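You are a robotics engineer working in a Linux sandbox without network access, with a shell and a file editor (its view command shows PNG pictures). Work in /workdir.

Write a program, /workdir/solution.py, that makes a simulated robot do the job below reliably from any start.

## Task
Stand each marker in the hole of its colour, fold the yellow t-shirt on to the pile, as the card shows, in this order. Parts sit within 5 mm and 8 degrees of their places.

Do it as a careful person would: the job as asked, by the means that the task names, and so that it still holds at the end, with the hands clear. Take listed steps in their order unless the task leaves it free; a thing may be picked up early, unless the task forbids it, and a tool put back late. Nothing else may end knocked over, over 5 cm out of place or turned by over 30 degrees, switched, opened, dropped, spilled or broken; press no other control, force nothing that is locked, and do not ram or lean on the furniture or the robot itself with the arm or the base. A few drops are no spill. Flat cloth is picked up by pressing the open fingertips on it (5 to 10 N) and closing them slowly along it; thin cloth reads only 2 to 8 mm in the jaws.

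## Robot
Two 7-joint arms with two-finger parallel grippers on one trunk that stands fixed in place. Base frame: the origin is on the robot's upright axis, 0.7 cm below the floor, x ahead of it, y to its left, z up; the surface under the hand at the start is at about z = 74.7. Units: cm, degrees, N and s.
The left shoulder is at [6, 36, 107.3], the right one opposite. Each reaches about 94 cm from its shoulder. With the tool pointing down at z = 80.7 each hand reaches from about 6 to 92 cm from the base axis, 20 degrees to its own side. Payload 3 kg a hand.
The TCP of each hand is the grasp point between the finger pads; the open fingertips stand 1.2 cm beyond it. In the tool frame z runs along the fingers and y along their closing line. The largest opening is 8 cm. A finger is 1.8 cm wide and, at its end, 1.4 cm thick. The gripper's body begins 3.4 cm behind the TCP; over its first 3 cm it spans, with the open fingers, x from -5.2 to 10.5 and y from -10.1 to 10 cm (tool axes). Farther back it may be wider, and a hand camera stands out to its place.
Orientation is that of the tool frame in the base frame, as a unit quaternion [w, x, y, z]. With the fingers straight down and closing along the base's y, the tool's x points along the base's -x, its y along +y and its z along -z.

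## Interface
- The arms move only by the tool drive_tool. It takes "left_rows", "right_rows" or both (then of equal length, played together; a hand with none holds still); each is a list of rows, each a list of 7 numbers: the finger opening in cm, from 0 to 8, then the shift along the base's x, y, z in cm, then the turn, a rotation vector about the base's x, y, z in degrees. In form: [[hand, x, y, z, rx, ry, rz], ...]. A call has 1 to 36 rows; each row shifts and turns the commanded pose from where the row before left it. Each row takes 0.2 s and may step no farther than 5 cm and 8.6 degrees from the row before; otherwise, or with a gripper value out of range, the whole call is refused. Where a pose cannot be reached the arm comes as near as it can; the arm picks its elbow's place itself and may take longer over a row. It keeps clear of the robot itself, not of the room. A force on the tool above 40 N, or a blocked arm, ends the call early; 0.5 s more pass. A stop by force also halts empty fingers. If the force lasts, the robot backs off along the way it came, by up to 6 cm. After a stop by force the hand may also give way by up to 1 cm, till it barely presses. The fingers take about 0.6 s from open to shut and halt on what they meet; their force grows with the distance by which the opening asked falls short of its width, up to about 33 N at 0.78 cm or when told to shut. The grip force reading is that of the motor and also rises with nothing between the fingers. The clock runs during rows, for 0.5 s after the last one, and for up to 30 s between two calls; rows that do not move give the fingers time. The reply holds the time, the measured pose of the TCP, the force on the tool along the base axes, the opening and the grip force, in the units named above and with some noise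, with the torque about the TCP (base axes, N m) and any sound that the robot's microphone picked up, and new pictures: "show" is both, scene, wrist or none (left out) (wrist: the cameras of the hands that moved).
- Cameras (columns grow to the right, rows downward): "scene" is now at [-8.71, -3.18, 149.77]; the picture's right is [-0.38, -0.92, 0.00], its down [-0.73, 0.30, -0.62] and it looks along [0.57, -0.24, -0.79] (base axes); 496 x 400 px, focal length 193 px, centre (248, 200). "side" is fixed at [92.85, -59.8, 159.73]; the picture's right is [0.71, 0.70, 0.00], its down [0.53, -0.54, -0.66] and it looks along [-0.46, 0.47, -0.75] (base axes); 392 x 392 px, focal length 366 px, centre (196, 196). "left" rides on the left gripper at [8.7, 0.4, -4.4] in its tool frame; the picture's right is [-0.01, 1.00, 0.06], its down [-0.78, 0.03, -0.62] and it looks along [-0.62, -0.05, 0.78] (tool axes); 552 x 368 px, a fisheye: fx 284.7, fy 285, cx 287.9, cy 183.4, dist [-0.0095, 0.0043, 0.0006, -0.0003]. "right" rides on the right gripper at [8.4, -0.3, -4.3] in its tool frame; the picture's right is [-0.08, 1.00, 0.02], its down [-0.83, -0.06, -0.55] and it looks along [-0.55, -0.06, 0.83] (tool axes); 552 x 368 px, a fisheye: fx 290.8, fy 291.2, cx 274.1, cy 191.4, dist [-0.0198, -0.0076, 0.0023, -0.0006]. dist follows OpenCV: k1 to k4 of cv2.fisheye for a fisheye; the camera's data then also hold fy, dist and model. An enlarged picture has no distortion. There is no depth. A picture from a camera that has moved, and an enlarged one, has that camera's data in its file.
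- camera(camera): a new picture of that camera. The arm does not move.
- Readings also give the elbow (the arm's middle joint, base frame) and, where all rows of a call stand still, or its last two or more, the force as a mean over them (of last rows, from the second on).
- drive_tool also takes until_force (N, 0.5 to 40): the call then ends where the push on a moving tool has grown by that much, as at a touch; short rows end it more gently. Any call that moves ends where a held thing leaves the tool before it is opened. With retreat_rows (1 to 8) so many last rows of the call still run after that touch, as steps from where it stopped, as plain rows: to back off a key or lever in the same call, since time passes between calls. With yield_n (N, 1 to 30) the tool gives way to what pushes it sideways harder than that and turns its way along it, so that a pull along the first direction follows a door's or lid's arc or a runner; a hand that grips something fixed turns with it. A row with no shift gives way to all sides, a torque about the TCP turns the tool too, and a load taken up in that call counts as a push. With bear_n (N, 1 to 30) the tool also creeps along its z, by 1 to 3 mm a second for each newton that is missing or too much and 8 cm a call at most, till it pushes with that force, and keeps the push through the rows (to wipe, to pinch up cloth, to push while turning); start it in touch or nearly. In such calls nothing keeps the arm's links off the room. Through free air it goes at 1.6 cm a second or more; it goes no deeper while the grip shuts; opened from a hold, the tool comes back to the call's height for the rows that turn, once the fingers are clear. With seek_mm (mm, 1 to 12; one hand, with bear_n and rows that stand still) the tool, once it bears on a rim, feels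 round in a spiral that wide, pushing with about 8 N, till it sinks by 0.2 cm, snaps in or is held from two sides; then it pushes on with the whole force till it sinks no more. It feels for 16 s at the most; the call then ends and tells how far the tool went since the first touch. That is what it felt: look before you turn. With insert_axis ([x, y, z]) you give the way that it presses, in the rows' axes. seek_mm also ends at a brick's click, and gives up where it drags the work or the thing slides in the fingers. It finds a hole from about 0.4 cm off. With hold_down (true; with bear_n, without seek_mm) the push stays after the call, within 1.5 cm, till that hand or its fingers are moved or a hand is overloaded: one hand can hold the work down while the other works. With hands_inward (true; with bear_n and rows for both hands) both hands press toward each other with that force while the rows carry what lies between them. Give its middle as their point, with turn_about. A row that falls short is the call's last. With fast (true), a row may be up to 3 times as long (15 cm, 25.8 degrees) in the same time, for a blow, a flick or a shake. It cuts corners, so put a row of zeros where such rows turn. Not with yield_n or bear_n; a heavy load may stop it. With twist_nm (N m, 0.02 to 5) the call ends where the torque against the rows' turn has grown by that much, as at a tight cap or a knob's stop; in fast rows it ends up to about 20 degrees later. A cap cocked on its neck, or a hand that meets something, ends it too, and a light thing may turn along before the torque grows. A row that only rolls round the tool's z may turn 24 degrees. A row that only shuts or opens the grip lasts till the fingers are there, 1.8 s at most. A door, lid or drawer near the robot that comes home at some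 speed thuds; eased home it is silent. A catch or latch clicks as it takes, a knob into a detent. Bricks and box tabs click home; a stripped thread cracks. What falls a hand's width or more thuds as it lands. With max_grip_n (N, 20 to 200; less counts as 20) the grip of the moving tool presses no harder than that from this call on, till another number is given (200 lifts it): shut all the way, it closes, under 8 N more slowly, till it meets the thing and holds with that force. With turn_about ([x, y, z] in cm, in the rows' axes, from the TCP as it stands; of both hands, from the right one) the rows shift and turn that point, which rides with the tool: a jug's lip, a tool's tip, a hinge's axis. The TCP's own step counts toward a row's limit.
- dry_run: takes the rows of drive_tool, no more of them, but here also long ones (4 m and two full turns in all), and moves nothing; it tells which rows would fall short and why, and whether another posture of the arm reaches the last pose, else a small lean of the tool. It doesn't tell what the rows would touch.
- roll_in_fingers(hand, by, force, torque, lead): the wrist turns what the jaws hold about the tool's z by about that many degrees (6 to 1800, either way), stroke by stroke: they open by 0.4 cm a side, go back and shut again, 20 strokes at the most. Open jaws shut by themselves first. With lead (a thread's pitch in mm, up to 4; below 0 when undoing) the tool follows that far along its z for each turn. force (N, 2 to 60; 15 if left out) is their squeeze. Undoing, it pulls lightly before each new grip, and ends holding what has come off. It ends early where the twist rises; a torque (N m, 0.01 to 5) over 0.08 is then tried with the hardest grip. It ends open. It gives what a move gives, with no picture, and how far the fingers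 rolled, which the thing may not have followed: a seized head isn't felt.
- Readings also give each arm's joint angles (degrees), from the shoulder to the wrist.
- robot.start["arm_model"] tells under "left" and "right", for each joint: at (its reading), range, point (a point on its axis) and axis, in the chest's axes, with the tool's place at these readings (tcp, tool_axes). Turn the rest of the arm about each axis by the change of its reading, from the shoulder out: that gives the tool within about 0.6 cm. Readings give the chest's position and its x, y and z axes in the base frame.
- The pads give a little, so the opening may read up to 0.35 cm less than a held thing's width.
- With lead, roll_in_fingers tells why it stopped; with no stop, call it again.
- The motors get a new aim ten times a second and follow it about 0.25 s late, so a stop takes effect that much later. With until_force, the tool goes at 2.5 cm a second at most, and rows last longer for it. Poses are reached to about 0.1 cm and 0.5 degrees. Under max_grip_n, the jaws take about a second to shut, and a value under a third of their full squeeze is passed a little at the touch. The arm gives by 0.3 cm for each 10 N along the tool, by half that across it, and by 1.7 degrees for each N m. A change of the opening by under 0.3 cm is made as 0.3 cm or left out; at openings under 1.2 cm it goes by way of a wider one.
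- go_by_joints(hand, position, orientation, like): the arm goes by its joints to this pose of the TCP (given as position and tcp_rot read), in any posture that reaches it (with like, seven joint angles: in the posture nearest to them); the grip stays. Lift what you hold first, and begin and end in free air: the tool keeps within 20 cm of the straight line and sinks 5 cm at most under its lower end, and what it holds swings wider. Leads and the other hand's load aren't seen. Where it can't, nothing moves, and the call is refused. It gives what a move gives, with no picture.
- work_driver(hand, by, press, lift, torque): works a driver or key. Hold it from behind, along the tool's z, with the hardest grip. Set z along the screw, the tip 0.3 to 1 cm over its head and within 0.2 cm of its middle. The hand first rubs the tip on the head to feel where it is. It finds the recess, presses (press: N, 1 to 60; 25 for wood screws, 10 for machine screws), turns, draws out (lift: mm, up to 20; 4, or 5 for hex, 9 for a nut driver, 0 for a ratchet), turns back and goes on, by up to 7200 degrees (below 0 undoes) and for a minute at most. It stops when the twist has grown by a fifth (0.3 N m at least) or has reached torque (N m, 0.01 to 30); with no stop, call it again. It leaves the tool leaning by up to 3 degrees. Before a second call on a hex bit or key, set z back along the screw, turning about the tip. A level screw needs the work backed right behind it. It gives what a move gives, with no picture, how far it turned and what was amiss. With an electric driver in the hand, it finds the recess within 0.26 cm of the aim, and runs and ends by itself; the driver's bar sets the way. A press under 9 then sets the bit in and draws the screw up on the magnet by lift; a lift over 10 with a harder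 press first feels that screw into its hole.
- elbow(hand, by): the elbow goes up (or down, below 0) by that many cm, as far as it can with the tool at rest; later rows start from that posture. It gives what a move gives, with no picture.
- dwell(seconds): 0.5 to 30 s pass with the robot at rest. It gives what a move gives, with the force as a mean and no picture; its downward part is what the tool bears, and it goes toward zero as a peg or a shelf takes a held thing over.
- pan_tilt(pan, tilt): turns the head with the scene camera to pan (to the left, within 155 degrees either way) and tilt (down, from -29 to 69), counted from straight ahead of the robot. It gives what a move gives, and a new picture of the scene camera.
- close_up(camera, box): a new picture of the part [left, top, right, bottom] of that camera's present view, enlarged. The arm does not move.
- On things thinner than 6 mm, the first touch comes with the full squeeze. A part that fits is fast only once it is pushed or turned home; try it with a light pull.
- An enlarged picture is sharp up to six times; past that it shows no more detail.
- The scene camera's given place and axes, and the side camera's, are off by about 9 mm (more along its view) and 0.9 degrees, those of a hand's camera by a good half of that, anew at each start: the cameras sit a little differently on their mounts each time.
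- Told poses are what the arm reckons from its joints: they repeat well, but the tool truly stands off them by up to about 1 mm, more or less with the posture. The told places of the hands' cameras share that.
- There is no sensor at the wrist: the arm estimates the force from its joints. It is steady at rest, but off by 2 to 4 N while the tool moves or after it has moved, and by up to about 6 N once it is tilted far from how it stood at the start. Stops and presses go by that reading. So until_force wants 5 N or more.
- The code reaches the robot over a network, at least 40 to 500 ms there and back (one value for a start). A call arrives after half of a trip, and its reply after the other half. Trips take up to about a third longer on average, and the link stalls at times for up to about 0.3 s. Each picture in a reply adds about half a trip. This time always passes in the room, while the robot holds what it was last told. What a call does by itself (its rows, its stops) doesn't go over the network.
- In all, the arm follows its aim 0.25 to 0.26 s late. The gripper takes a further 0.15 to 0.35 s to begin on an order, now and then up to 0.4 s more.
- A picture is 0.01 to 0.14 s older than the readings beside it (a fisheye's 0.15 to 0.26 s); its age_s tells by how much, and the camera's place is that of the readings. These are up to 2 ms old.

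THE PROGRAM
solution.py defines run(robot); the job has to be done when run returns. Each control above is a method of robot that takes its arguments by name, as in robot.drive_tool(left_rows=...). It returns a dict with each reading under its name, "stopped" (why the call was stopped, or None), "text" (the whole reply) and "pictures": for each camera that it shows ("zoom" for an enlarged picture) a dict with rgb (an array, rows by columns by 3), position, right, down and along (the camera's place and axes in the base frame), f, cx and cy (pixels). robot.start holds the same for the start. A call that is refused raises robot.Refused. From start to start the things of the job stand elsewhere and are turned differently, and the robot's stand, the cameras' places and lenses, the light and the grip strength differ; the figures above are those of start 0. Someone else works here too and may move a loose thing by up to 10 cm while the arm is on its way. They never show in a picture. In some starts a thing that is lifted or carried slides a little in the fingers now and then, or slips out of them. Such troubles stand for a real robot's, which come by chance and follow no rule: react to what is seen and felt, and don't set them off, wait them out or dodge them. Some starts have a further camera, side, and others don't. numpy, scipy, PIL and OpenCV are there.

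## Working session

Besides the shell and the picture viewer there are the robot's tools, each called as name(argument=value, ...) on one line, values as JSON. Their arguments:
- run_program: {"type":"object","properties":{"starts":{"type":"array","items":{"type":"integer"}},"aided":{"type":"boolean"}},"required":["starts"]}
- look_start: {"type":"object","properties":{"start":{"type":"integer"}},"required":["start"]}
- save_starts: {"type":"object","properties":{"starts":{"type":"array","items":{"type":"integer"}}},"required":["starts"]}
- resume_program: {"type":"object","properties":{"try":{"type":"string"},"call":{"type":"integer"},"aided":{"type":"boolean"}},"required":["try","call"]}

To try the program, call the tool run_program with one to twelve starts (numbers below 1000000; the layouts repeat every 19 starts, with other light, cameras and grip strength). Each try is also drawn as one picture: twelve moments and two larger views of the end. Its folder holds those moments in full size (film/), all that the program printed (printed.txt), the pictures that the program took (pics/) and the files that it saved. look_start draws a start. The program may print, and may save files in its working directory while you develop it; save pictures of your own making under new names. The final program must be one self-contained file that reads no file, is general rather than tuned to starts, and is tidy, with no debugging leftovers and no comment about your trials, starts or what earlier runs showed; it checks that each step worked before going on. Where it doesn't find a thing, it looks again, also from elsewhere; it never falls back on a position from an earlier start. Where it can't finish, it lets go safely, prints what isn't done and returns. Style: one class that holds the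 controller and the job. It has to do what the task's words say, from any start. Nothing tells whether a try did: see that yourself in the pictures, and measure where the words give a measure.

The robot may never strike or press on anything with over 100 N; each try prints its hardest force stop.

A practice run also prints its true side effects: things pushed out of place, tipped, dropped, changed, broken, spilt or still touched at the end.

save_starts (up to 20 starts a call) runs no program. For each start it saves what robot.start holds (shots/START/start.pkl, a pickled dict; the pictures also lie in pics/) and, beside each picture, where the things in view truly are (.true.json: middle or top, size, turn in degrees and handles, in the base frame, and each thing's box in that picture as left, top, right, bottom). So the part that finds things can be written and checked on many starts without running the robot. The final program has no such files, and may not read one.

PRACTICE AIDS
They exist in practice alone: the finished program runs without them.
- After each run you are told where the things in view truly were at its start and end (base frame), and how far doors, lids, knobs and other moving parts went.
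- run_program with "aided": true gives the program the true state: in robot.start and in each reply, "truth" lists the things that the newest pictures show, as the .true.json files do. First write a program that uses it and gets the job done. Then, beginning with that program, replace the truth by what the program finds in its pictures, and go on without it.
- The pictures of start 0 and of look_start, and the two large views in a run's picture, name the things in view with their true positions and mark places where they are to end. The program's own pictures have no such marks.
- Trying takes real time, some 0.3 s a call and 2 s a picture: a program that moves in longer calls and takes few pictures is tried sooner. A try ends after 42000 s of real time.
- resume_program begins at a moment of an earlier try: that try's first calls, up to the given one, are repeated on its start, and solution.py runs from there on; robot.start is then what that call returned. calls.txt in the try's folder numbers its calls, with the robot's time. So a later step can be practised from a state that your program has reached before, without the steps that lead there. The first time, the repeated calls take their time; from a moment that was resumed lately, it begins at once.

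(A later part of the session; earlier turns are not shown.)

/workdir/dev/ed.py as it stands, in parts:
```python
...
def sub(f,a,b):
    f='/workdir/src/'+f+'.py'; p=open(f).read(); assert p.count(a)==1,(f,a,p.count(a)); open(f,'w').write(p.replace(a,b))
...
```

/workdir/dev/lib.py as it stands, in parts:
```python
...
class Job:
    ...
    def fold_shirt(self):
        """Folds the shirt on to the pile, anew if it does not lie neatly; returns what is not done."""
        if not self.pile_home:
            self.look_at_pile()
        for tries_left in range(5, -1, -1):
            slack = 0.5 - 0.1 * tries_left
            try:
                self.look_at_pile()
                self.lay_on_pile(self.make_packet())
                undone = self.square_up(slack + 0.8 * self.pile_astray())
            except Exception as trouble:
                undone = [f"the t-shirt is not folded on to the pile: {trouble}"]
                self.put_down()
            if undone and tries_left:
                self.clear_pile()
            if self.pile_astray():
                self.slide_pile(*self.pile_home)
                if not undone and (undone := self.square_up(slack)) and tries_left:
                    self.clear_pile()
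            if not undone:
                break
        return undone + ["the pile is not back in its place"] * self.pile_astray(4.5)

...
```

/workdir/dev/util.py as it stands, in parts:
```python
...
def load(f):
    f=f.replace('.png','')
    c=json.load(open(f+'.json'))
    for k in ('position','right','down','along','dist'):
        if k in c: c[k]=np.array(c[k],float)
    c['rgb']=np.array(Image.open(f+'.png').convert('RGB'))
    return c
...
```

```bash
cd /workdir; cat src/p0.py src/p1.py
```

```text
"""Stands three markers in their stand, then folds a t-shirt on to a pile.

Lengths are in cm and angles in degrees, in the robot's base frame. A hand's
pose is the vector (x, y, z, yaw, tilt, roll, finger opening); with all three
angles zero the fingers point down and close along y.
"""
from contextlib import suppress
from functools import partial
from itertools import permutations
from types import SimpleNamespace

import cv2
import numpy as np
from scipy import ndimage, optimize
from scipy.spatial.transform import Rotation

HANDS = ("left", "right")
SIDE = {"left": 1, "right": -1}
COLOURS = ("red", "green", "blue")
UP = np.array([0.0, 0.0, 1.0])
TIP = 1.2                                # from the TCP to the fingertips
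HAND_CAMERA = np.array([8.5, 0.0, -4.3])  # in the tool frame
PILE_HEIGHT = 4.6                        # with its board
STAND_HEIGHT = 4.7                       # with its board
MARKER_TILT = 30                         # lean of the hand that takes a marker


# ---------------------------------------------------------------- geometry

def unit(v):
    v = np.asarray(v, float)
    return v / (np.linalg.norm(v, axis=-1, keepdims=True) + 1e-12)


def norm(v):
    return np.linalg.norm(v, axis=-1)


def heading(angle):
    return np.array([np.cos(np.radians(angle)), np.sin(np.radians(angle))])


def bearing(v):
    return float(np.degrees(np.arctan2(v[1], v[0])))


def axes(angle):
    """Rows: the direction of that angle and the direction to its left."""
    return np.array([heading(angle), heading(angle + 90)])


def near(angle, wanted, period=360):
    """The equivalent of an angle that lies nearest to the wanted one."""
    return wanted + (angle - wanted + period / 2) % period - period / 2


def excess(value, limit):
    return np.maximum(value - limit, 0)


def at(xy, z):
    xy = np.asarray(xy, float)[..., :2]
    return np.concatenate([xy, np.full(xy.shape[:-1] + (1,), z)], -1)


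def pose(point, yaw=0.0, tilt=0.0, roll=0.0, grip=0.0):
    return np.array([*point, yaw, tilt, roll, grip], float)


def tool_axes(angles):
    turn = Rotation.from_euler("ZYX", angles, degrees=True)
    return turn.as_matrix() * [-1, 1, -1]


def box_points(along, across, step=1.0):
    a = np.linspace(*along, int(np.ptp(along) / step) + 2)
    b = np.linspace(*across, int(np.ptp(across) / step) + 2)
    return np.stack(np.meshgrid(a, b), -1).reshape(-1, 2)


# ----------------------------------------------------------------- cameras

def camera_axes(cam):
    return np.array([cam["right"], cam["down"], cam["along"]], float)


def fisheye_factor(cam, angle):
    return 1 + sum(k * angle ** (2 * i + 2) for i, k in enumerate(cam["dist"]))


def project(cam, points):
    local = (np.asarray(points, float) - cam["position"]) @ camera_axes(cam).T
    x, y, z = np.moveaxis(local, -1, 0)
    if cam.get("model") == "fisheye":
        radius = np.hypot(x, y) + 1e-9
        angle = np.arctan2(radius, z)
        scale = angle * fisheye_factor(cam, angle) / radius
    else:
        scale = 1 / np.maximum(z, 1e-3)
    return np.stack([cam["cx"] - 0.5 + cam["f"] * x * scale,
                     cam["cy"] - 0.5 + cam.get("fy", cam["f"]) * y * scale], -1)


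def rays(cam, pixels):
    pixels = np.asarray(pixels, float)
    x = (pixels[..., 0] + 0.5 - cam["cx"]) / cam["f"]
    y = (pixels[..., 1] + 0.5 - cam["cy"]) / cam.get("fy", cam["f"])
    z = np.ones_like(x)
    if cam.get("model") == "fisheye":
        angle = radius = np.hypot(x, y) + 1e-9
        for _ in range(6):
            angle = radius / fisheye_factor(cam, angle)
        x, y, z = x * np.sin(angle) / radius, y * np.sin(angle) / radius, np.cos(angle)
    return unit(np.stack([x, y, z], -1) @ camera_axes(cam))


def to_height(cam, points, z):
    """Slides points along their lines of sight to the height z."""
    sight = np.asarray(points, float) - cam["position"]
    return cam["position"] + sight * ((z - cam["position"][2]) / sight[..., 2])[..., None]


def remounted(cam, error):
    """A camera corrected by a turn (rad) and a shift in its own axes."""
    old = camera_axes(cam)
    new = Rotation.from_rotvec(error[:3]).as_matrix().T @ old
    return dict(cam, position=np.asarray(cam["position"], float) + error[3:] @ old,
                right=new[0], down=new[1], along=new[2])


def triangulate(cams, pixels, seen):
    """Points nearest to their rays, and the angles by which the rays miss."""
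    origin = np.array([c["position"] for c in cams])[:, None]
    sight = np.array([rays(c, p) for c, p in zip(cams, pixels)])
    across = (np.eye(3) - sight[..., None] * sight[..., None, :]) * seen[..., None, None]
    points = np.linalg.solve(across.sum(0), (across @ origin[..., None]).sum(0))[..., 0]
    miss = (across @ unit(points - origin)[..., None])[..., 0]
    return points, miss


# ---------------------------------------------------------------- pictures

def plane(centre, up, left, half, res):
    """A grid of points on a plane, laid out like a picture."""
    a = np.arange(half[0], -half[0], -res)[:, None, None]
    b = np.arange(half[1], -half[1], -res)[None, :, None]
    return np.asarray(centre, float) + a * np.asarray(up) + b * np.asarray(left)


def level_plane(centre, z, half, res, angle=0.0):
    return plane(at(centre, z), *at(axes(angle), 0), half, res)


def grid_points(grid, pixels):
    steps = np.array([grid[0, 1] - grid[0, 0], grid[1, 0] - grid[0, 0]])
    return grid[0, 0] + np.asarray(pixels, float) @ steps


def grid_pixels(grid, points):
    steps = np.array([grid[0, 1] - grid[0, 0], grid[1, 0] - grid[0, 0]])[:, :2]
    return (np.asarray(points)[..., :2] - grid[0, 0, :2]) @ np.linalg.inv(steps)


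def grid_values(grid, image, points):
    columns, rows = np.moveaxis(grid_pixels(grid, points), -1, 0)
    return ndimage.map_coordinates(np.asarray(image, float), [rows, columns], order=1, mode="nearest")


def sample(cam, grid):
    """The picture as it would look painted on the points of a grid."""
    pixels = project(cam, grid).astype(np.float32)
    return cv2.remap(np.ascontiguousarray(cam["rgb"], np.uint8), pixels, None, cv2.INTER_LINEAR)


def log_colours(image, blur=1.0):
    smooth = cv2.GaussianBlur(image.astype(np.float32), (0, 0), blur)
    return np.moveaxis(np.log(smooth + 4), -1, 0)


def white_gains(image):
    """The gains that take a gross colour cast out of a camera's pictures; a mild one is left."""
    dimmest = image.min(-1)
    low, high = np.percentile(dimmest, [93, 99])
    white = np.median(np.log(image[(low <= dimmest) & (dimmest <= high)] + 4.0), 0)
    return np.exp((white.mean() - white) * (np.ptp(white) > 0.5))


def yellowness(image):
    r, g, b = log_colours(image)
    return (r + g) / 2 - b, r - g


def colour_mask(image, colour):
    """Where a marker's colour is at least half as strong as at its strongest."""
    r, g, b = log_colours(image, 0.7)
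    score, plain, least = {
        "red": (np.minimum(r - g, r - b) - 0.3 * np.maximum(g - b, 0), 0.15, 0.38),
        "green": (np.minimum(g - r, g - b), -0.08, 0.07),
        "blue": (np.minimum(b - r, 1.5 * (b - g)), 0.05, 0.2)}[colour]
    strongest = cv2.erode(score, np.ones((5, 5), np.uint8)).max()
    return (score > max(least, plain + 0.45 * (strongest - plain))) & (image.max(-1) > 18)


def pile_mask(r, g, b, share):
    """Where a picture is at least half as blue as it is at that percentile."""
    blue = np.minimum(b - r, 2 * (g - r))
    return blue > max(0.08, np.percentile(blue, share) / 2)


def blobs(mask, least=1):
    """The connected parts of a mask, the largest first."""
    labels, _ = ndimage.label(mask)
    sizes = np.bincount(labels.ravel())[1:]
    return [labels == i + 1 for i in np.argsort(-sizes)[:12] if sizes[i] >= least]


def morph(mask, operation, radius):
    disc = cv2.getStructuringElement(cv2.MORPH_ELLIPSE, (2 * radius + 1,) * 2)
    return cv2.morphologyEx(mask.astype(np.uint8), operation, disc) > 0


def hull_of(mask):
    hull = cv2.convexHull(np.argwhere(mask)[:, ::-1].astype(np.int32))
    return cv2.fillConvexPoly(np.zeros(mask.shape, np.uint8), hull, 1) > 0


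def signed_distance(mask, res):
    """The distance to a mask's edge, positive inside it."""
    inside = cv2.distanceTransform(mask.astype(np.uint8), cv2.DIST_L2, 5)
    outside = cv2.distanceTransform((~mask).astype(np.uint8), cv2.DIST_L2, 5)
    return np.clip(np.where(mask, inside - 0.5, 0.5 - outside) * res, -200, 200)


def track_features(cams, grid, patch=11, reach=34):
    """Pixels at which several pictures show the same spots near a plane."""
    views = []
    for cam in cams:
        grey = log_colours(sample(cam, grid), 1.2).mean(0)
        views.append(grey - cv2.GaussianBlur(grey, (0, 0), 10))
    edge = patch + reach
    inner = np.zeros(views[0].shape, np.uint8)
    inner[edge:-edge, edge:-edge] = 1
    spots = cv2.goodFeaturesToTrack(views[0], 90, 0.004, 11, mask=inner, blockSize=7)
    spots = np.zeros((0, 2), int) if spots is None else spots[:, 0].astype(int)
    found = np.tile(spots.astype(float), (len(cams), 1, 1))
    seen = np.zeros(found.shape[:2])
    seen[0] = 1
    for n, (x, y) in enumerate(spots):
        template = views[0][y - patch:y + patch + 1, x - patch:x + patch + 1]
        for k in range(1, len(cams)):
            window = views[k][y - edge:y + edge + 1, x - edge:x + edge + 1]
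            score = cv2.matchTemplate(window, template, cv2.TM_CCOEFF_NORMED)
            _, best, _, (u, v) = cv2.minMaxLoc(score[1:-1, 1:-1])
            lines = np.array([score[v + 1, u:u + 3], score[v:v + 3, u + 1]])
            fine = lines @ [0.5, 0, -0.5] / np.minimum(lines @ [1, -2, 1], -1e-6)
            found[k, n] += np.array([u, v]) + 1 - reach + np.clip(fine, -1, 1)
            seen[k, n] = best > 0.86
    keep = seen.sum(0) >= 3
    pixels = np.array([project(c, grid_points(grid, f)) for c, f in zip(cams, found)])
    return pixels[:, keep], seen[:, keep]


def bar_of(grid, mask):
    """A marker among the blobs of its colour: its foot and its cap end.

    The white band splits it into a long part (the cap) and a short one.
    """
    cell = norm(grid[0, 1] - grid[0, 0]) ** 2
    parts = [grid[b] for b in blobs(morph(mask, cv2.MORPH_CLOSE, 2), 1.0 / cell)]
    for i, cap in enumerate(parts):
        for foot in parts[i + 1:]:
            both = np.concatenate([cap, foot])
            middle = both.mean(0)
            _, spread, directions = np.linalg.svd(both - middle, full_matrices=False)
            axis = directions[0] * np.sign(directions[0] @ (cap.mean(0) - middle))
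            low, high = np.percentile((both - middle) @ axis, [0.3, 99.7])
            if 8 < high - low < 15.5 and spread[1] / np.sqrt(len(both)) < 0.75:
                return np.array([middle + low * axis, middle + high * axis])
    return None


# ------------------------------------------------------------------- reach

def shoulder(hand):
    return np.array([6.0, 36.0 * SIDE[hand], 107.3])


def stretch_of(hand, points, fingers=-UP):
    """How far the wrist is from the shoulder when the fingers point that way."""
    arm = np.asarray(points) - 21.0 * fingers - shoulder(hand)
    along = arm @ fingers
    return np.hypot(along, np.sqrt(np.maximum(norm(arm) ** 2 - along ** 2, 0)) - 8.8)


def turned(goal, turn):
    """The pose, turned about its TCP by a rotation vector."""
    yaw, tilt, roll = (Rotation.from_rotvec(turn, degrees=True)
                       * Rotation.from_euler("ZYX", goal[3:6], degrees=True)).as_euler("ZYX", degrees=True)
    return pose(goal[:3], near(yaw, goal[3]), tilt, roll, goal[6])


def reaching(hand, goal):
    """The goal, leaning out or in no more than the arm needs to reach it."""
    turns = np.outer(np.arange(-44, 58, 2), unit(np.cross(goal[:3] - shoulder(hand), UP)))
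    ways = Rotation.from_rotvec(turns, degrees=True).apply(tool_axes(goal[3:6])[:, 2])
    stretch = np.array([stretch_of(hand, goal[:3], fingers) for fingers in ways])
    return turned(goal, turns[(norm(turns) + 40 * (excess(stretch, 69) + excess(28, stretch))).argmin()])


def easy_yaw(hand, points):
    """The yaw at which the wrist is in the middle of its range."""
    x, y = np.moveaxis(points[..., :2] - shoulder(hand)[:2], -1, 0)
    return np.degrees(np.arctan2(y, x)) - 45 * SIDE[hand]


def crowding(hand, own, other, margin):
    """By how much the other hand stands too close beside this hand's forearm."""
    out = unit(own - shoulder(hand)[:2])
    behind = ((own - other) * out).sum(-1)
    beside = SIDE[hand] * ((own - other) * out[..., ::-1] * [-1, 1]).sum(-1)
    return (behind > 0) * excess(8 + margin + 0.25 * behind, beside)


def lean_apart(width):
    """The tilt that keeps two hands clear of each other when their fingers are that far apart."""
    return -1.4 * excess(23, width)


def abreast(middle, facing, width):
    """Where two hands are that stand side by side."""
    return {h: middle[:2] + SIDE[h] * width / 2 * heading(facing + 90) for h in HANDS}


# Points on the underside of a hand, in the tool frame: fingers, body, cable and camera.
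HAND_SHAPE = np.vstack([
    at(box_points((-0.9, 0.9), (-1.5, 1.5), 4), TIP), at(box_points((-3.3, 3.3), (-10.1, 10.1), 3), -3.4),
    at(box_points((-5.2, -5), (-7, 7), 3), -4), at(box_points((5, 10.5), (-2.5, 2.5), 3), -3.4)])


# ------------------------------------------------------- the shirt's shape

# Half of the flat shirt, as (toward the collar, to the left) from its middle.
HEM, ARMPIT, CUFF_LOW, CUFF_TOP, SHOULDER, NECK = HALF_SHIRT = np.array([
    [-21.2, 15.2], [3.7, 15.4], [3.9, 19.7], [9.2, 23.4], [17.2, 13.2], [21.0, 5.0]])
SHIRT = np.vstack([HALF_SHIRT, HALF_SHIRT[::-1] * [1, -1]])
TWINS = np.array([[1, 1], [1, -1]])                       # a corner and its mirror image
COLLAR_EDGE = [0, 2.5, 4.9, 9], [0.2, -0.1, -1.1, 1.4]   # out from the neck, and toward the hem


def placed(lay, points):
    """Where points of the flat shirt lie.

    A lay is (x, y, angle, scale, way, limit): what is farther than limit from
    the shirt's middle in the direction way is folded back.
    """
    way = heading(lay[4])
    points = points - 2 * np.maximum(points @ way - lay[5], 0)[..., None] * way
    return lay[:2] + lay[3] * points @ axes(lay[2])


def flaps(lay):
    """The outlines of the parts on either side of a lay's fold."""
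    beyond = SHIRT @ heading(lay[4]) - lay[5]
    parts = [], []
    for i in range(len(SHIRT)):
        if (beyond[i - 1] > 0) != (beyond[i] > 0):
            cut = SHIRT[i] + (SHIRT[i - 1] - SHIRT[i]) * beyond[i] / (beyond[i] - beyond[i - 1])
            for part in parts:
                part.append(cut)
        parts[int(beyond[i] > 0)].append(SHIRT[i])
    return [placed(lay, np.array(part)) for part in parts if part]


def painted(outlines, centre, res):
    image = np.zeros((int(72 / res),) * 2, np.uint8)
    for outline in outlines:
        corners = np.round((outline - centre + 36) / res * 16).astype(np.int32)
        cv2.fillPoly(image, [corners], 1, shift=4)
    return image


def centroid(image, res):
    return np.argwhere(image).mean(0)[::-1] * res - 36


def outline_of(grid, mask):
    contours, _ = cv2.findContours(mask.astype(np.uint8), cv2.RETR_EXTERNAL, cv2.CHAIN_APPROX_NONE)
    return grid_points(grid, max(contours, key=cv2.contourArea)[:, 0])[:, :2]


def fit_lay(outline, folded):
    """The lay that best fills an outline, and the share by which they agree."""
    centre = centroid(painted([outline], outline.mean(0), 0.5), 0.5) + outline.mean(0)
    folds = [(way, limit) for way in range(0, 360, 6) for limit in np.arange(0, 19, 1.5)]
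    lays = [np.array([0, 0, 0, 1, *fold], float) for fold in (folds if folded else [(0, 99)])]
    for lay in lays:
        lay[:2] = -centroid(painted(flaps(lay), 0, 1.0), 1.0)
    angles = np.arange(-180, 180, 5)
    shapes = np.array([painted(flaps(lay), 0, 1.0).ravel() for lay in lays], np.float32)
    views = np.array([painted([(outline - centre) @ axes(a).T], 0, 1.0).ravel() for a in angles], np.float32)
    common = shapes @ views.T
    share = common / (shapes.sum(1)[:, None] + views.sum(1) - common)
    seen = painted([outline], centre, 0.25)

    def misfit(lay):
        shape = painted(flaps(lay), centre, 0.25)
        return cv2.countNonZero(shape ^ seen) / cv2.countNonZero(shape | seen) + 3 * (lay[3] - 1) ** 2

    fits = []
    for _ in range(4 if folded else 2):
        i, k = np.unravel_index(share.argmax(), share.shape)
        share[:, np.abs(near(angles - angles[k], 0)) < 20] = 0
        lay = np.array([*(centre + lays[i][:2] @ axes(angles[k])), angles[k], *lays[i][3:]])
        for size in (1.0, 0.5):
            simplex = lay + size * np.vstack([np.zeros(6), np.diag([1, 1, 3, 0.03, 4, 1])])
            lay = optimize.minimize(misfit, lay, method="Nelder-Mead",
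                                    options={"initial_simplex": simplex, "maxfev": 160}).x
        fits.append((lay, 1 - misfit(lay)))
    return max(fits, key=lambda fit: fit[1])


def corner_of(outline, lay, corner, side):
    """Where a corner of the shirt really is, given where the lay expects it."""
    i = int(norm(SHIRT - corner * [1, side]).argmin())
    outward = unit(unit(SHIRT[i] - SHIRT[i - 1]) + unit(SHIRT[i] - SHIRT[(i + 1) % len(SHIRT)]))
    expected, beyond = placed(lay, np.array([SHIRT[i], SHIRT[i] + 0.1 * outward]))
    score = outline @ unit(beyond - expected) - 2 * np.maximum(norm(outline - expected) - 4.5, 0)
    return outline[score > score.max() - 0.25].mean(0)


def seated(grid, mask, point, closing, opening, margin=0.1):
    """The spot nearest to point at which both fingertips stand on the cloth."""
    depth = signed_distance(mask, norm(grid[0, 1] - grid[0, 0]))
    spots = point + box_points((-8, 8), (-8, 8), 0.2)
    tips = box_points((-1, 1), (-1, 1), 2) * [opening / 2 + 0.7, 0.9] @ axes(closing)
    lack = margin - grid_values(grid, depth, spots[:, None] + tips).min(1)
    return spots[(norm(spots - point) + 20 * lack.clip(0)).argmin()]


def edge_point(outline, point, outward, inset):
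    """The spot that far inside the outline's edge, on the line from point in the direction outward."""
    along, across = ((outline - point) @ axes(outward).T).T
    off = np.abs(across) + excess(np.abs(along), 9)
    return point + (along[off < off.min() + 0.6].max() - inset) * heading(outward)


def corners_in_sight(outline, lay, corner):
    """A corner and its twin, if both lie on the outline and well apart."""
    found = [corner_of(outline, lay, corner, side) for side in (1, -1)]
    expected = placed(lay, corner * TWINS)
    close = all(norm(outline - e).min() < 3 and norm(f - e) < 6.5 for f, e in zip(found, expected))
    return found if close and norm(found[0] - found[1]) > 1.55 * corner[1] else None


def box_around(outline, facing, part=(0.16, 0.84)):
    """The rectangle, turned by about facing, whose sides follow that part of an outline's length."""
    def sides(angle):
        along, across = (outline @ axes(angle).T).T
        share = (along - along.min()) / np.ptp(along)
        inner = (part[0] < share) & (share < part[1])
        return along, across[inner & (across > across.mean())], across[inner & (across < across.mean())]

    angle = min(facing + np.arange(-25, 25, 0.5), key=lambda a: sum(side.var() for side in sides(a)[1:]))
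    along, left, right = sides(angle)
    middle = np.array([along.min() + along.max(), np.median(left) + np.median(right)]) / 2
    return SimpleNamespace(middle=middle @ axes(angle), angle=angle, length=np.ptp(along),
                           width=np.median(left) - np.median(right))


def followed(body, outline, side):
    """The box of the body, moved to where its edge on that side now lies."""
    along, across = ((outline - body.middle) @ axes(body.angle).T).T
    edge = (along > 2) & (along < 17) & (side * across > 6)
    slope, offset = np.polyfit(along[edge] - 9.5, across[edge], 1)
    slope = np.clip(slope, -0.1, 0.1) / 2
    shift = offset - 9.5 * slope - side * body.width / 2
    return SimpleNamespace(middle=body.middle + shift * heading(body.angle + 90), angle=body.angle + np.degrees(slope),
                           length=body.length, width=body.width)


def collar_offset(outline, body):
    """How far the collar lies to the left of the body's middle line."""
    along, across = ((outline - body.middle) @ axes(body.angle).T).T
    beside = np.arange(-7.5, 7.6, 0.2)

    def misfit(middle):
        edge = np.where(np.abs(across - middle - beside[:, None]) < 0.2, along, 0).min(1)
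        rest = edge - np.interp(np.abs(beside), *COLLAR_EDGE)
        return np.std(rest - np.polyval(np.polyfit(beside, rest, 1), beside))

    return min(np.arange(-5, 5.05, 0.1), key=misfit)


def waist(outline, box, along):
    """The middle of an outline, that far along a box."""
    ahead, across = ((outline - box.middle) @ axes(box.angle).T).T
    part = across[np.abs(ahead - along) < 4]
    middle = (np.median(part[part > part.mean()]) + np.median(part[part < part.mean()])) / 2
    return box.middle + [along, middle] @ axes(box.angle)


def turned_in(seen, body):
    """By how much the spread shirt falls short of its full shape, the sleeves aside."""
    half = np.array([[1.2, 4.5], [5.5, 11.5], [14, 14], [24, 13.7], [32, 13.7], [38.5, 12.5], [39.5, 0]])
    points = body.middle + (np.vstack([half, half * [1, -1]]) - [body.length / 2, 0]) @ axes(body.angle)
    return -grid_values(seen.grid, signed_distance(seen.mask, 0.2), points).min()


def end_corners(outline, facing):
    """The corners of an outline's far end, by the hand on whose side they lie."""
    scores = {h: outline @ ([1, SIDE[h]] @ axes(facing)) for h in HANDS}
    return {h: outline[score > score.max() - 0.3].mean(0) for h, score in scores.items()}


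def likely_cuffs(outline, lay):
    """Where the cuffs lie if the shirt was laid down by a cuff and the opposite corner of the hem."""
    ends = end_corners(outline, 180)
    away, cuffs = bearing(ends["right"] - ends["left"]) - 90, placed(lay, CUFF_TOP * TWINS)
    cuff, other = sorted(end_corners(outline, away + 180).values(), key=lambda end: norm(cuffs - end).min())
    return [cuff, outline[(outline @ (heading(away) + 0.5 * unit(other - cuff))).argmax()]]


def edges_beyond(outline, box):
    """How far an outline reaches beyond each side of a box, the far end first: at most, where, and in the main."""
    edges = []
    for outward, half, span in zip(box.angle + np.arange(0, 360, 90), 2 * [box.length, box.width], 2 * [box.width, box.length]):
        out, beside = ((outline - box.middle) @ axes(outward).T - [half / 2, 0]).T
        edges.append(SimpleNamespace(outward=outward, half=half / 2, span=span, most=out.max(), where=beside[out.argmax()],
                                     main=np.median(out[(out > out.mean()) & (np.abs(beside - beside.mean()) < 0.35 * span)])))
    return edges
```

```bash
cd /workdir; cat src/p3.py
```

```text
    # ------------------------------------------------------------- markers

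    def rings_in(self, cam, z):
        """The middles of the coloured rings that a picture shows at the height z."""
        grid = level_plane(self.board_spot + [6, 0], z, (22, 22), 0.1)
        image = sample(cam, grid)
        radius = np.hypot(*np.mgrid[-24:25, -24:25]) * 0.1
        ring, hole, rim = (1.0 < radius) & (radius < 1.4), radius < 0.65, (1.95 < radius) & (radius < 2.4)
        kernel = ring / ring.sum() - hole / hole.sum() - rim / rim.sum()
        rings = {}
        for colour in COLOURS:
            mask = colour_mask(image, colour)
            score = cv2.filter2D(mask.astype(np.float32), -1, kernel)
            if score.max() > 0.4:
                mask &= norm(grid - grid.reshape(-1, 3)[score.argmax()]) < 2.2
                moments = cv2.moments(cv2.convexHull(np.argwhere(blobs(mask)[0]).astype(np.int32)))
                rings[colour] = grid_points(grid, np.array([moments["m01"], moments["m10"]]) / moments["m00"])
        return rings

    def track_rings(self, cams):
        """The pixels at which several pictures show the three rings, and whether they do."""
        rings = [self.rings_in(cam, self.table + STAND_HEIGHT) for cam in cams]
        seen = np.array([[c in found for c in COLOURS] for found in rings], float)
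        if seen.sum(0).min() < 2:
            raise RuntimeError("the stand's holes are not to be seen")
        return [project(cam, [found.get(c, UP) for c in COLOURS]) for cam, found in zip(cams, rings)], seen

    def stands(self, cam, colour):
        """Whether the marker is seen upright in its hole."""
        hole = self.holes[colour]
        sideways = unit(np.cross(UP, hole - cam["position"]))
        mask = colour_mask(sample(cam, plane(hole + 5 * UP, UP, sideways, (2, 1.6), 0.1)), colour)
        return np.mean((mask.sum(1) > 3) & (mask.sum(1) < 23)) > 0.9

    def marker_in(self, cam, colour, centre, half):
        """The two ends of a marker that lies near centre, or None."""
        grid = level_plane(centre, self.table + 1.2, (half, half), max(0.08, half / 250))
        mask = colour_mask(sample(cam, grid), colour)
        hole = self.holes[colour]
        return bar_of(grid, mask & (norm(to_height(cam, grid, hole[2]) - hole) > 2.1))

    def look_at_stand(self):
        """Follows the stand if it has moved; returns the colours that do not stand in it, from left to right."""
        cam = self.head_picture_of(np.mean(list(self.holes.values()), 0), 18)
        for colour, ring in self.rings_in(cam, self.holes["red"][2]).items():
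            if norm(ring - self.holes[colour]) > 0.3 and not self.stands(cam, colour):
                self.holes[colour] = ring
        return sorted((c for c in COLOURS if not self.stands(cam, c)), key=lambda c: -self.holes[c][1])

    def look_at_markers(self):
        """Returns the ends of the markers that do not stand yet (None if not found)."""
        self.park("right")
        lying = dict.fromkeys(self.look_at_stand())
        for half in (32, 55):
            if any(ends is None for ends in lying.values()):
                cam = self.head_picture_of(at(self.board_spot, self.table), half)
                for colour in [c for c in lying if lying[c] is None]:
                    lying[colour] = self.marker_in(cam, colour, self.board_spot, half)
        for shift, yaw in (((14, 0), 150), ((-8, -8), 0), ((0, 16), 60), ((0, -24), 60)):
            if any(ends is None for ends in lying.values()):
                spot = at(self.board_spot + shift, self.table)
                self.travel({"right": self.viewpoint(spot, 38, yaw, 20)}, rest=3)
                cam = self.hand_picture("right")
                for colour in [c for c in lying if lying[c] is None]:
                    lying[colour] = self.marker_in(cam, colour, spot, 28)
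        return lying

    def handy(self, ends, others):
        """Whether the leaning hand has the room and the reach to take this marker near its cap."""
        yaw = bearing(ends[1] - ends[0])
        grasp = ends[1, :2] - 2.3 * heading(yaw)
        along, across = ((np.array(list(self.holes.values()))[:, :2] - grasp) @ axes(yaw).T).T
        stretch = stretch_of("right", at(grasp, self.table + 12), tool_axes([yaw, MARKER_TILT, 0])[:, 2])
        return (not np.any((along > -15) & (along < 20) & (np.abs(across) < 13.8))
                and abs(yaw) < 125 and 26 < stretch < 67 and self.leeway(grasp, others) > 3.9)

    def leeway(self, point, others):
        return min([norm(np.linspace(*ends, 25)[:, :2] - point).min() for ends in others] + [50])

    def from_stand(self, point):
        """The level direction that leads away from the stand, or zero for a point that is clear of it."""
        offsets = point[:2] - np.linspace(*self.row(), 25)[:, :2]
        return at(unit(offsets[norm(offsets).argmin()]) * (norm(offsets).min() < 9), 0)

    def straddle(self, grasp):
        """Lowers the fingers round a marker; where one lands on the stand, they roll the marker away from it."""
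        for _ in range(4):
            if self.move({"right": grasp}, step=0.3, until_force=8):
                return
            away = 0.9 * self.from_stand(grasp) * (self.aim["right"][2] > grasp[2] + 0.25)
            self.move({"right": [self.changed("right", 0.15 * UP), self.changed("right", away + 0.15 * UP)]}, step=0.3)
            if not away.any():
                return
            grasp = grasp + pose(away)

    def take_marker(self, colour, ends, tilt, others):
        """Takes a lying marker: near its cap if the hand leans, else near its middle.

        Returns its ends as they lay, or None if it is not in the hand.
        """
        grasp = None
        for _ in range(5):
            cap = unit((ends[1] - ends[0])[:2])
            if tilt:
                point, yaw = ends[1, :2] - 2.0 * cap, bearing(cap)
            else:
                points = [ends.mean(0)[:2] + s * cap for s in (0, 1, -1, 2, -2)]
                point = max(points, key=lambda p: min(self.leeway(p, others), self.leeway(p, [self.row()]) - 2.2, 3.8))
                yaw = near(bearing(cap), 10 if grasp is None else grasp[3], 180)
            raised = grid_values(self.map_grid, self.board, point + box_points((-1.5, 1.5), (-1.5, 1.5)))
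            floor = self.table + 0.6 * (raised.max() > 0.5)
            new = pose(at(point, floor + (1.55 if tilt else 1.4)), yaw, tilt, grip=2.6)
            if grasp is not None and norm(new[:2] - grasp[:2]) < 1.0 and abs(new[3] - grasp[3]) < 8:
                break
            hover = new + pose(at(-(2.0 if tilt else -2.0) * heading(yaw), 9), grip=5.4)
            if not self.travel({"right": hover}, rest=2):
                return None
            grasp = new
            cam = self.hand_picture("right")
            ends = self.marker_in(cam, colour, ends.mean(0), 16)
            if ends is None:
                return None
            ends = to_height(cam, ends, floor + 0.75)
        else:
            return None
        above = new + pose(2.6 * UP)
        self.move({"right": self.changed("right", grip=new[6])}, rest=2)
        if self.move({"right": [new + pose(6 * UP), above]}, step=2.5, rest=1) and self.trim({"right": above}):
            self.straddle(new)
        if self.aim["right"][2] > new[2] + 0.65:
            return None
        self.move({"right": self.changed("right", grip=0)}, step=0.4, rest=3)
        self.taken_at = self.aim["right"].copy()
        if 1.0 < self.gap("right") < 2.0:
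            self.move({"right": self.changed("right", 3 * UP)}, step=1.5)
        if 1.0 < self.gap("right") < 2.0:
            return ends
        self.move({"right": [self.changed("right", grip=2.8), self.changed("right", 5 * UP, grip=2.8)]}, step=1)
        return None

    def free_place(self, others):
        """Where on the bare table a marker would lie handy: its middle and its way."""
        grid = self.map_grid
        bare = signed_distance(self.bare, 0.4)
        low = signed_distance(morph(self.bare | (self.board > 0), cv2.MORPH_CLOSE, 4)
                              | (grid[..., 0] < 36), 0.4)
        spots = box_points((38, 66), (self.board_spot[1] - 40, self.board_spot[1] + 25), 1.5)
        for spot in spots[np.argsort(norm(spots - self.board_spot + [4, 10]))]:
            for way in (0, -30, 30, -60, 60, -90):
                frame = axes(way)
                ends = spot + np.outer([-6, 6], frame[0])
                if (grid_values(grid, bare, np.linspace(*ends, 7)).min() > 3.5
                        and grid_values(grid, low, spot + box_points((2, 13), (-11, 11), 2) @ frame).min() > 0
                        and min(self.leeway(p, others) for p in np.linspace(*ends, 7)) > 4.8
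                        and all(self.handy(ends + slack, others) for slack in box_points((-1, 1), (-1, 1), 3))):
                    return spot, way
        raise RuntimeError("there is no free place to lay a marker down")

    def shift_marker(self, colour, ends, others):
        """Lays a marker where the leaning hand can take it."""
        spot, way = self.free_place(others)
        ends = self.take_marker(colour, ends, 0, others)
        if ends is None:
            return
        cap = unit((ends[1] - ends[0])[:2])
        point = spot + heading(way) * ((self.taken_at[:2] - ends.mean(0)[:2]) @ cap)
        yaw = near(self.taken_at[3] + way - bearing(cap), bearing(point - [6, -36]) + 45)
        away = 4 * self.from_stand(self.taken_at)
        height = self.table + (17 if self.standing else 8.5)
        down = pose(at(point, self.table + 1.5), yaw)
        if self.move({"right": [self.changed("right", z=height), self.changed("right", away, z=height),
                                pose(at(point, height), yaw), down + pose(UP)]}, step=3):
            self.move({"right": down}, step=0.4, until_force=8)
        self.move({"right": self.changed("right", grip=3)}, step=0.7, rest=2)

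    def row(self):
        holes = sorted(self.holes.values(), key=lambda hole: hole[1])
        return np.array([holes[0], holes[-1]])

    def stand_angle(self):
        return bearing(self.row()[1] - self.row()[0]) - 90

    def marker_in_hand(self, colour):
        """The held marker's foot and its upward axis, in the tool frame."""
        hand = self.measured("right")
        tool = tool_axes(hand[3:6])
        cam = self.head_picture_of(hand[:3] - 4 * UP, 11)
        upward = unit(UP - tool[2, 1] * tool[:, 1])
        grid = plane(hand[:3] - 7.5 * upward, upward, np.cross(upward, tool[:, 1]), (5.5, 7), 0.06)
        parts = [grid[b] for b in blobs(colour_mask(sample(cam, grid), colour), 300)[:3]]
        if not parts:
            return None
        points = np.concatenate(parts)
        middle = points.mean(0)
        axis = np.linalg.svd(points - middle, full_matrices=False)[2][0]
        axis *= np.sign(axis[2])
        low, high = np.percentile((points - middle) @ axis, [0.2, 99.8])
        shaft = points[np.abs((points - middle) @ axis - (low + high) / 2) < (high - low) / 2 - 1.0]
        if high - low < 5 or len(shaft) < 200:
            return None
        sideways = np.cross(axis, tool[:, 1])
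        slope, offset = np.polyfit((shaft - middle) @ axis, (shaft - middle) @ sideways, 1)
        sight = unit(middle - cam["position"])
        low += 0.5 * abs(sight @ axis) / np.sqrt(1 - (sight @ axis) ** 2)
        foot = middle + low * axis + (offset + slope * low) * sideways
        return (foot - hand[:3]) @ tool, unit(axis + slope * sideways) @ tool

    def feel_into_hole(self, entry, depth):
        """Lowers the marker; where its foot meets the rim, tries again a little to each side."""
        offsets = [radius * heading(entry[3] + turn + half) for radius, turns in ((0.28, (0, 60, 120)), (0.55, (0, 30, 150, 90)))
                   for turn in turns for half in (0, 180)]
        for offset in [(0, 0)] + offsets:
            over = entry + pose(at(offset, 0.7))
            self.move({"right": [self.changed("right", z=over[2]), over]}, step=1.5, rest=1)
            if not self.trim({"right": over}, 0.09) or self.gap("right") < 0.9:
                return False
            self.move({"right": entry + pose(at(offset, -depth))}, step=0.3, until_force=6)
            if entry[2] - self.measured("right")[2] > 0.9:
                return True
        return False

    def insert_marker(self, colour):
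        """Turns the held marker upright, lowers it into its hole and lets go."""
        def shown(height):
            hole = self.holes[colour]
            return pose(hole + [3, -2.5, height], bearing(hole - shoulder("right")) + 95, MARKER_TILT - 90)

        for _ in range(2):
            self.move({"right": self.changed("right", z=max(self.aim["right"][2], self.table + 26))}, step=3.5, skips=0)
            if not self.unwind("right", shown(25)):
                self.move({"right": [self.changed("right", yaw=shown(25)[3]), shown(25)]}, step=3.5)
            self.look_at_stand()
            self.move({"right": [shown(22), shown(13.5)]}, step=3, rest=2)
            held = self.marker_in_hand(colour) if self.gap("right") > 0.9 else None
            if held is None:
                break
            (foot, axis), hole = held, self.holes[colour]
            tilt = float(np.clip(-np.degrees(np.arctan2(-axis[0], -axis[2])), -75, -30))
            for yaw in self.stand_angle() + np.arange(135, 80, -5):
                tool = tool_axes([yaw, tilt, 0])
                if stretch_of("right", hole - tool @ foot, tool[:, 2]) < 68:
                    break
            if (tool @ axis)[2] < 0.995 or -(tool @ foot)[2] < 6.5:
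                break
            entry = pose(hole - tool @ foot, yaw, tilt)
            self.move({"right": [entry + pose(3 * UP), entry + pose(UP)]}, step=1.5)
            lowest = entry[2] + (HAND_SHAPE @ tool[2]).min()
            if self.feel_into_hole(entry, min(2.8, lowest - self.table - 1.3)):
                self.move({"right": self.changed("right", grip=3.0)}, step=0.5, rest=3)
                back = at(-2.2 * heading(yaw), 1.5)
                self.move({"right": [self.changed("right", back), self.changed("right", back + 14 * UP)]}, step=2.5)
                return
        self.lay_marker_down()

    def lay_marker_down(self):
        """Puts a marker that did not go in back on the table."""
        if self.aim["right"][6] == 0 and self.gap("right") > 0.9:
            spot, way = self.free_place(self.lying_about)
            down = pose(at(spot + 4 * heading(way), self.table + 1.6), way, MARKER_TILT)
            self.travel({"right": down + pose(6 * UP)}, clear=24)
            self.move({"right": down}, step=0.5, until_force=6)
        self.move({"right": self.changed("right", grip=3)}, step=0.7, rest=2)

    def stand_markers(self):
        """Fills the holes from left to right; the hand then never meets a standing marker."""
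        for _ in range(14):
            lying = self.look_at_markers()
            self.standing = len(COLOURS) - len(lying)
            found = {c: ends for c, ends in lying.items() if ends is not None}
            if not found:
                break
            others = {c: [ends for k, ends in found.items() if k != c] for c in found}
            awkward = [c for c in found if not self.handy(found[c], [])]
            colour = min(awkward, key=lambda c: self.leeway(found[c].mean(0)[:2], [self.row()]),
                         default=next(iter(found)))
            self.lying_about = others[colour]
            if not self.handy(found[colour], others[colour]):
                self.shift_marker(colour, found[colour], others[colour])
            elif self.take_marker(colour, found[colour], MARKER_TILT, others[colour]) is not None:
                self.insert_marker(colour)
        else:
            lying = self.look_at_markers()
        return [f"the {colour} marker does not stand in its hole" for colour in lying]
```

```bash
cd /workdir/dev; cat > e2.py <<'E'
from ed import *
sub('p0','''MARKER_TILT = 30                         # lean of the hand that takes a marker
''','''MARKER_TILT = 30                         # lean of the hand that takes a marker
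PATIENCE = 2400                          # seconds, after which the shirt is folded anew just once more
''')
sub('p5','''            slack = 0.5 - 0.1 * tries_left
''','''            tries_left *= self.now["t"] < PATIENCE
            slack = 0.5 - 0.1 * tries_left
''')
sub('p5','''            if not undone:
                break
        return undone +''','''            if not (undone and tries_left):
                break
        return undone +''')
E
PYTHONPATH=. python3 e2.py; cd ..; python3 - <<'E'
import re
p=open('/workdir/src/p0.py').read()
a=p.index('TIP = 1.2'); b=p.index('\n\n',a)
L=[l.split('#') for l in p[a:b].split('\n')]
p=p[:a]+'\n'.join(x.rstrip().ljust(42)+'#'+y for x,y in L)+p[b:]
open('/workdir/src/p0.py','w').write(p)
E
./mk.sh </dev/null; cp dev/lib.py solution.py; sed -n 15,28p solution.py; python3 -c "
import pickle; d=pickle.load(open('/workdir/shots/500/start.pkl','rb')); print(d['t'], type(d['t']))"; cp -r src src_049; cp solution.py final_049.py; wc solution.py
```

```text
from scipy.spatial.transform import Rotation

HANDS = ("left", "right")
SIDE = {"left": 1, "right": -1}
COLOURS = ("red", "green", "blue")
UP = np.array([0.0, 0.0, 1.0])
TIP = 1.2                                 # from the TCP to the fingertips
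HAND_CAMERA = np.array([8.5, 0.0, -4.3])  # in the tool frame
PILE_HEIGHT = 4.6                         # with its board
STAND_HEIGHT = 4.7                        # with its board
MARKER_TILT = 30                          # lean of the hand that takes a marker
PATIENCE = 2400                           # seconds, after which the shirt is folded anew just once more


0.0 <class 'float'>
  2000  12998 108857 solution.py
```

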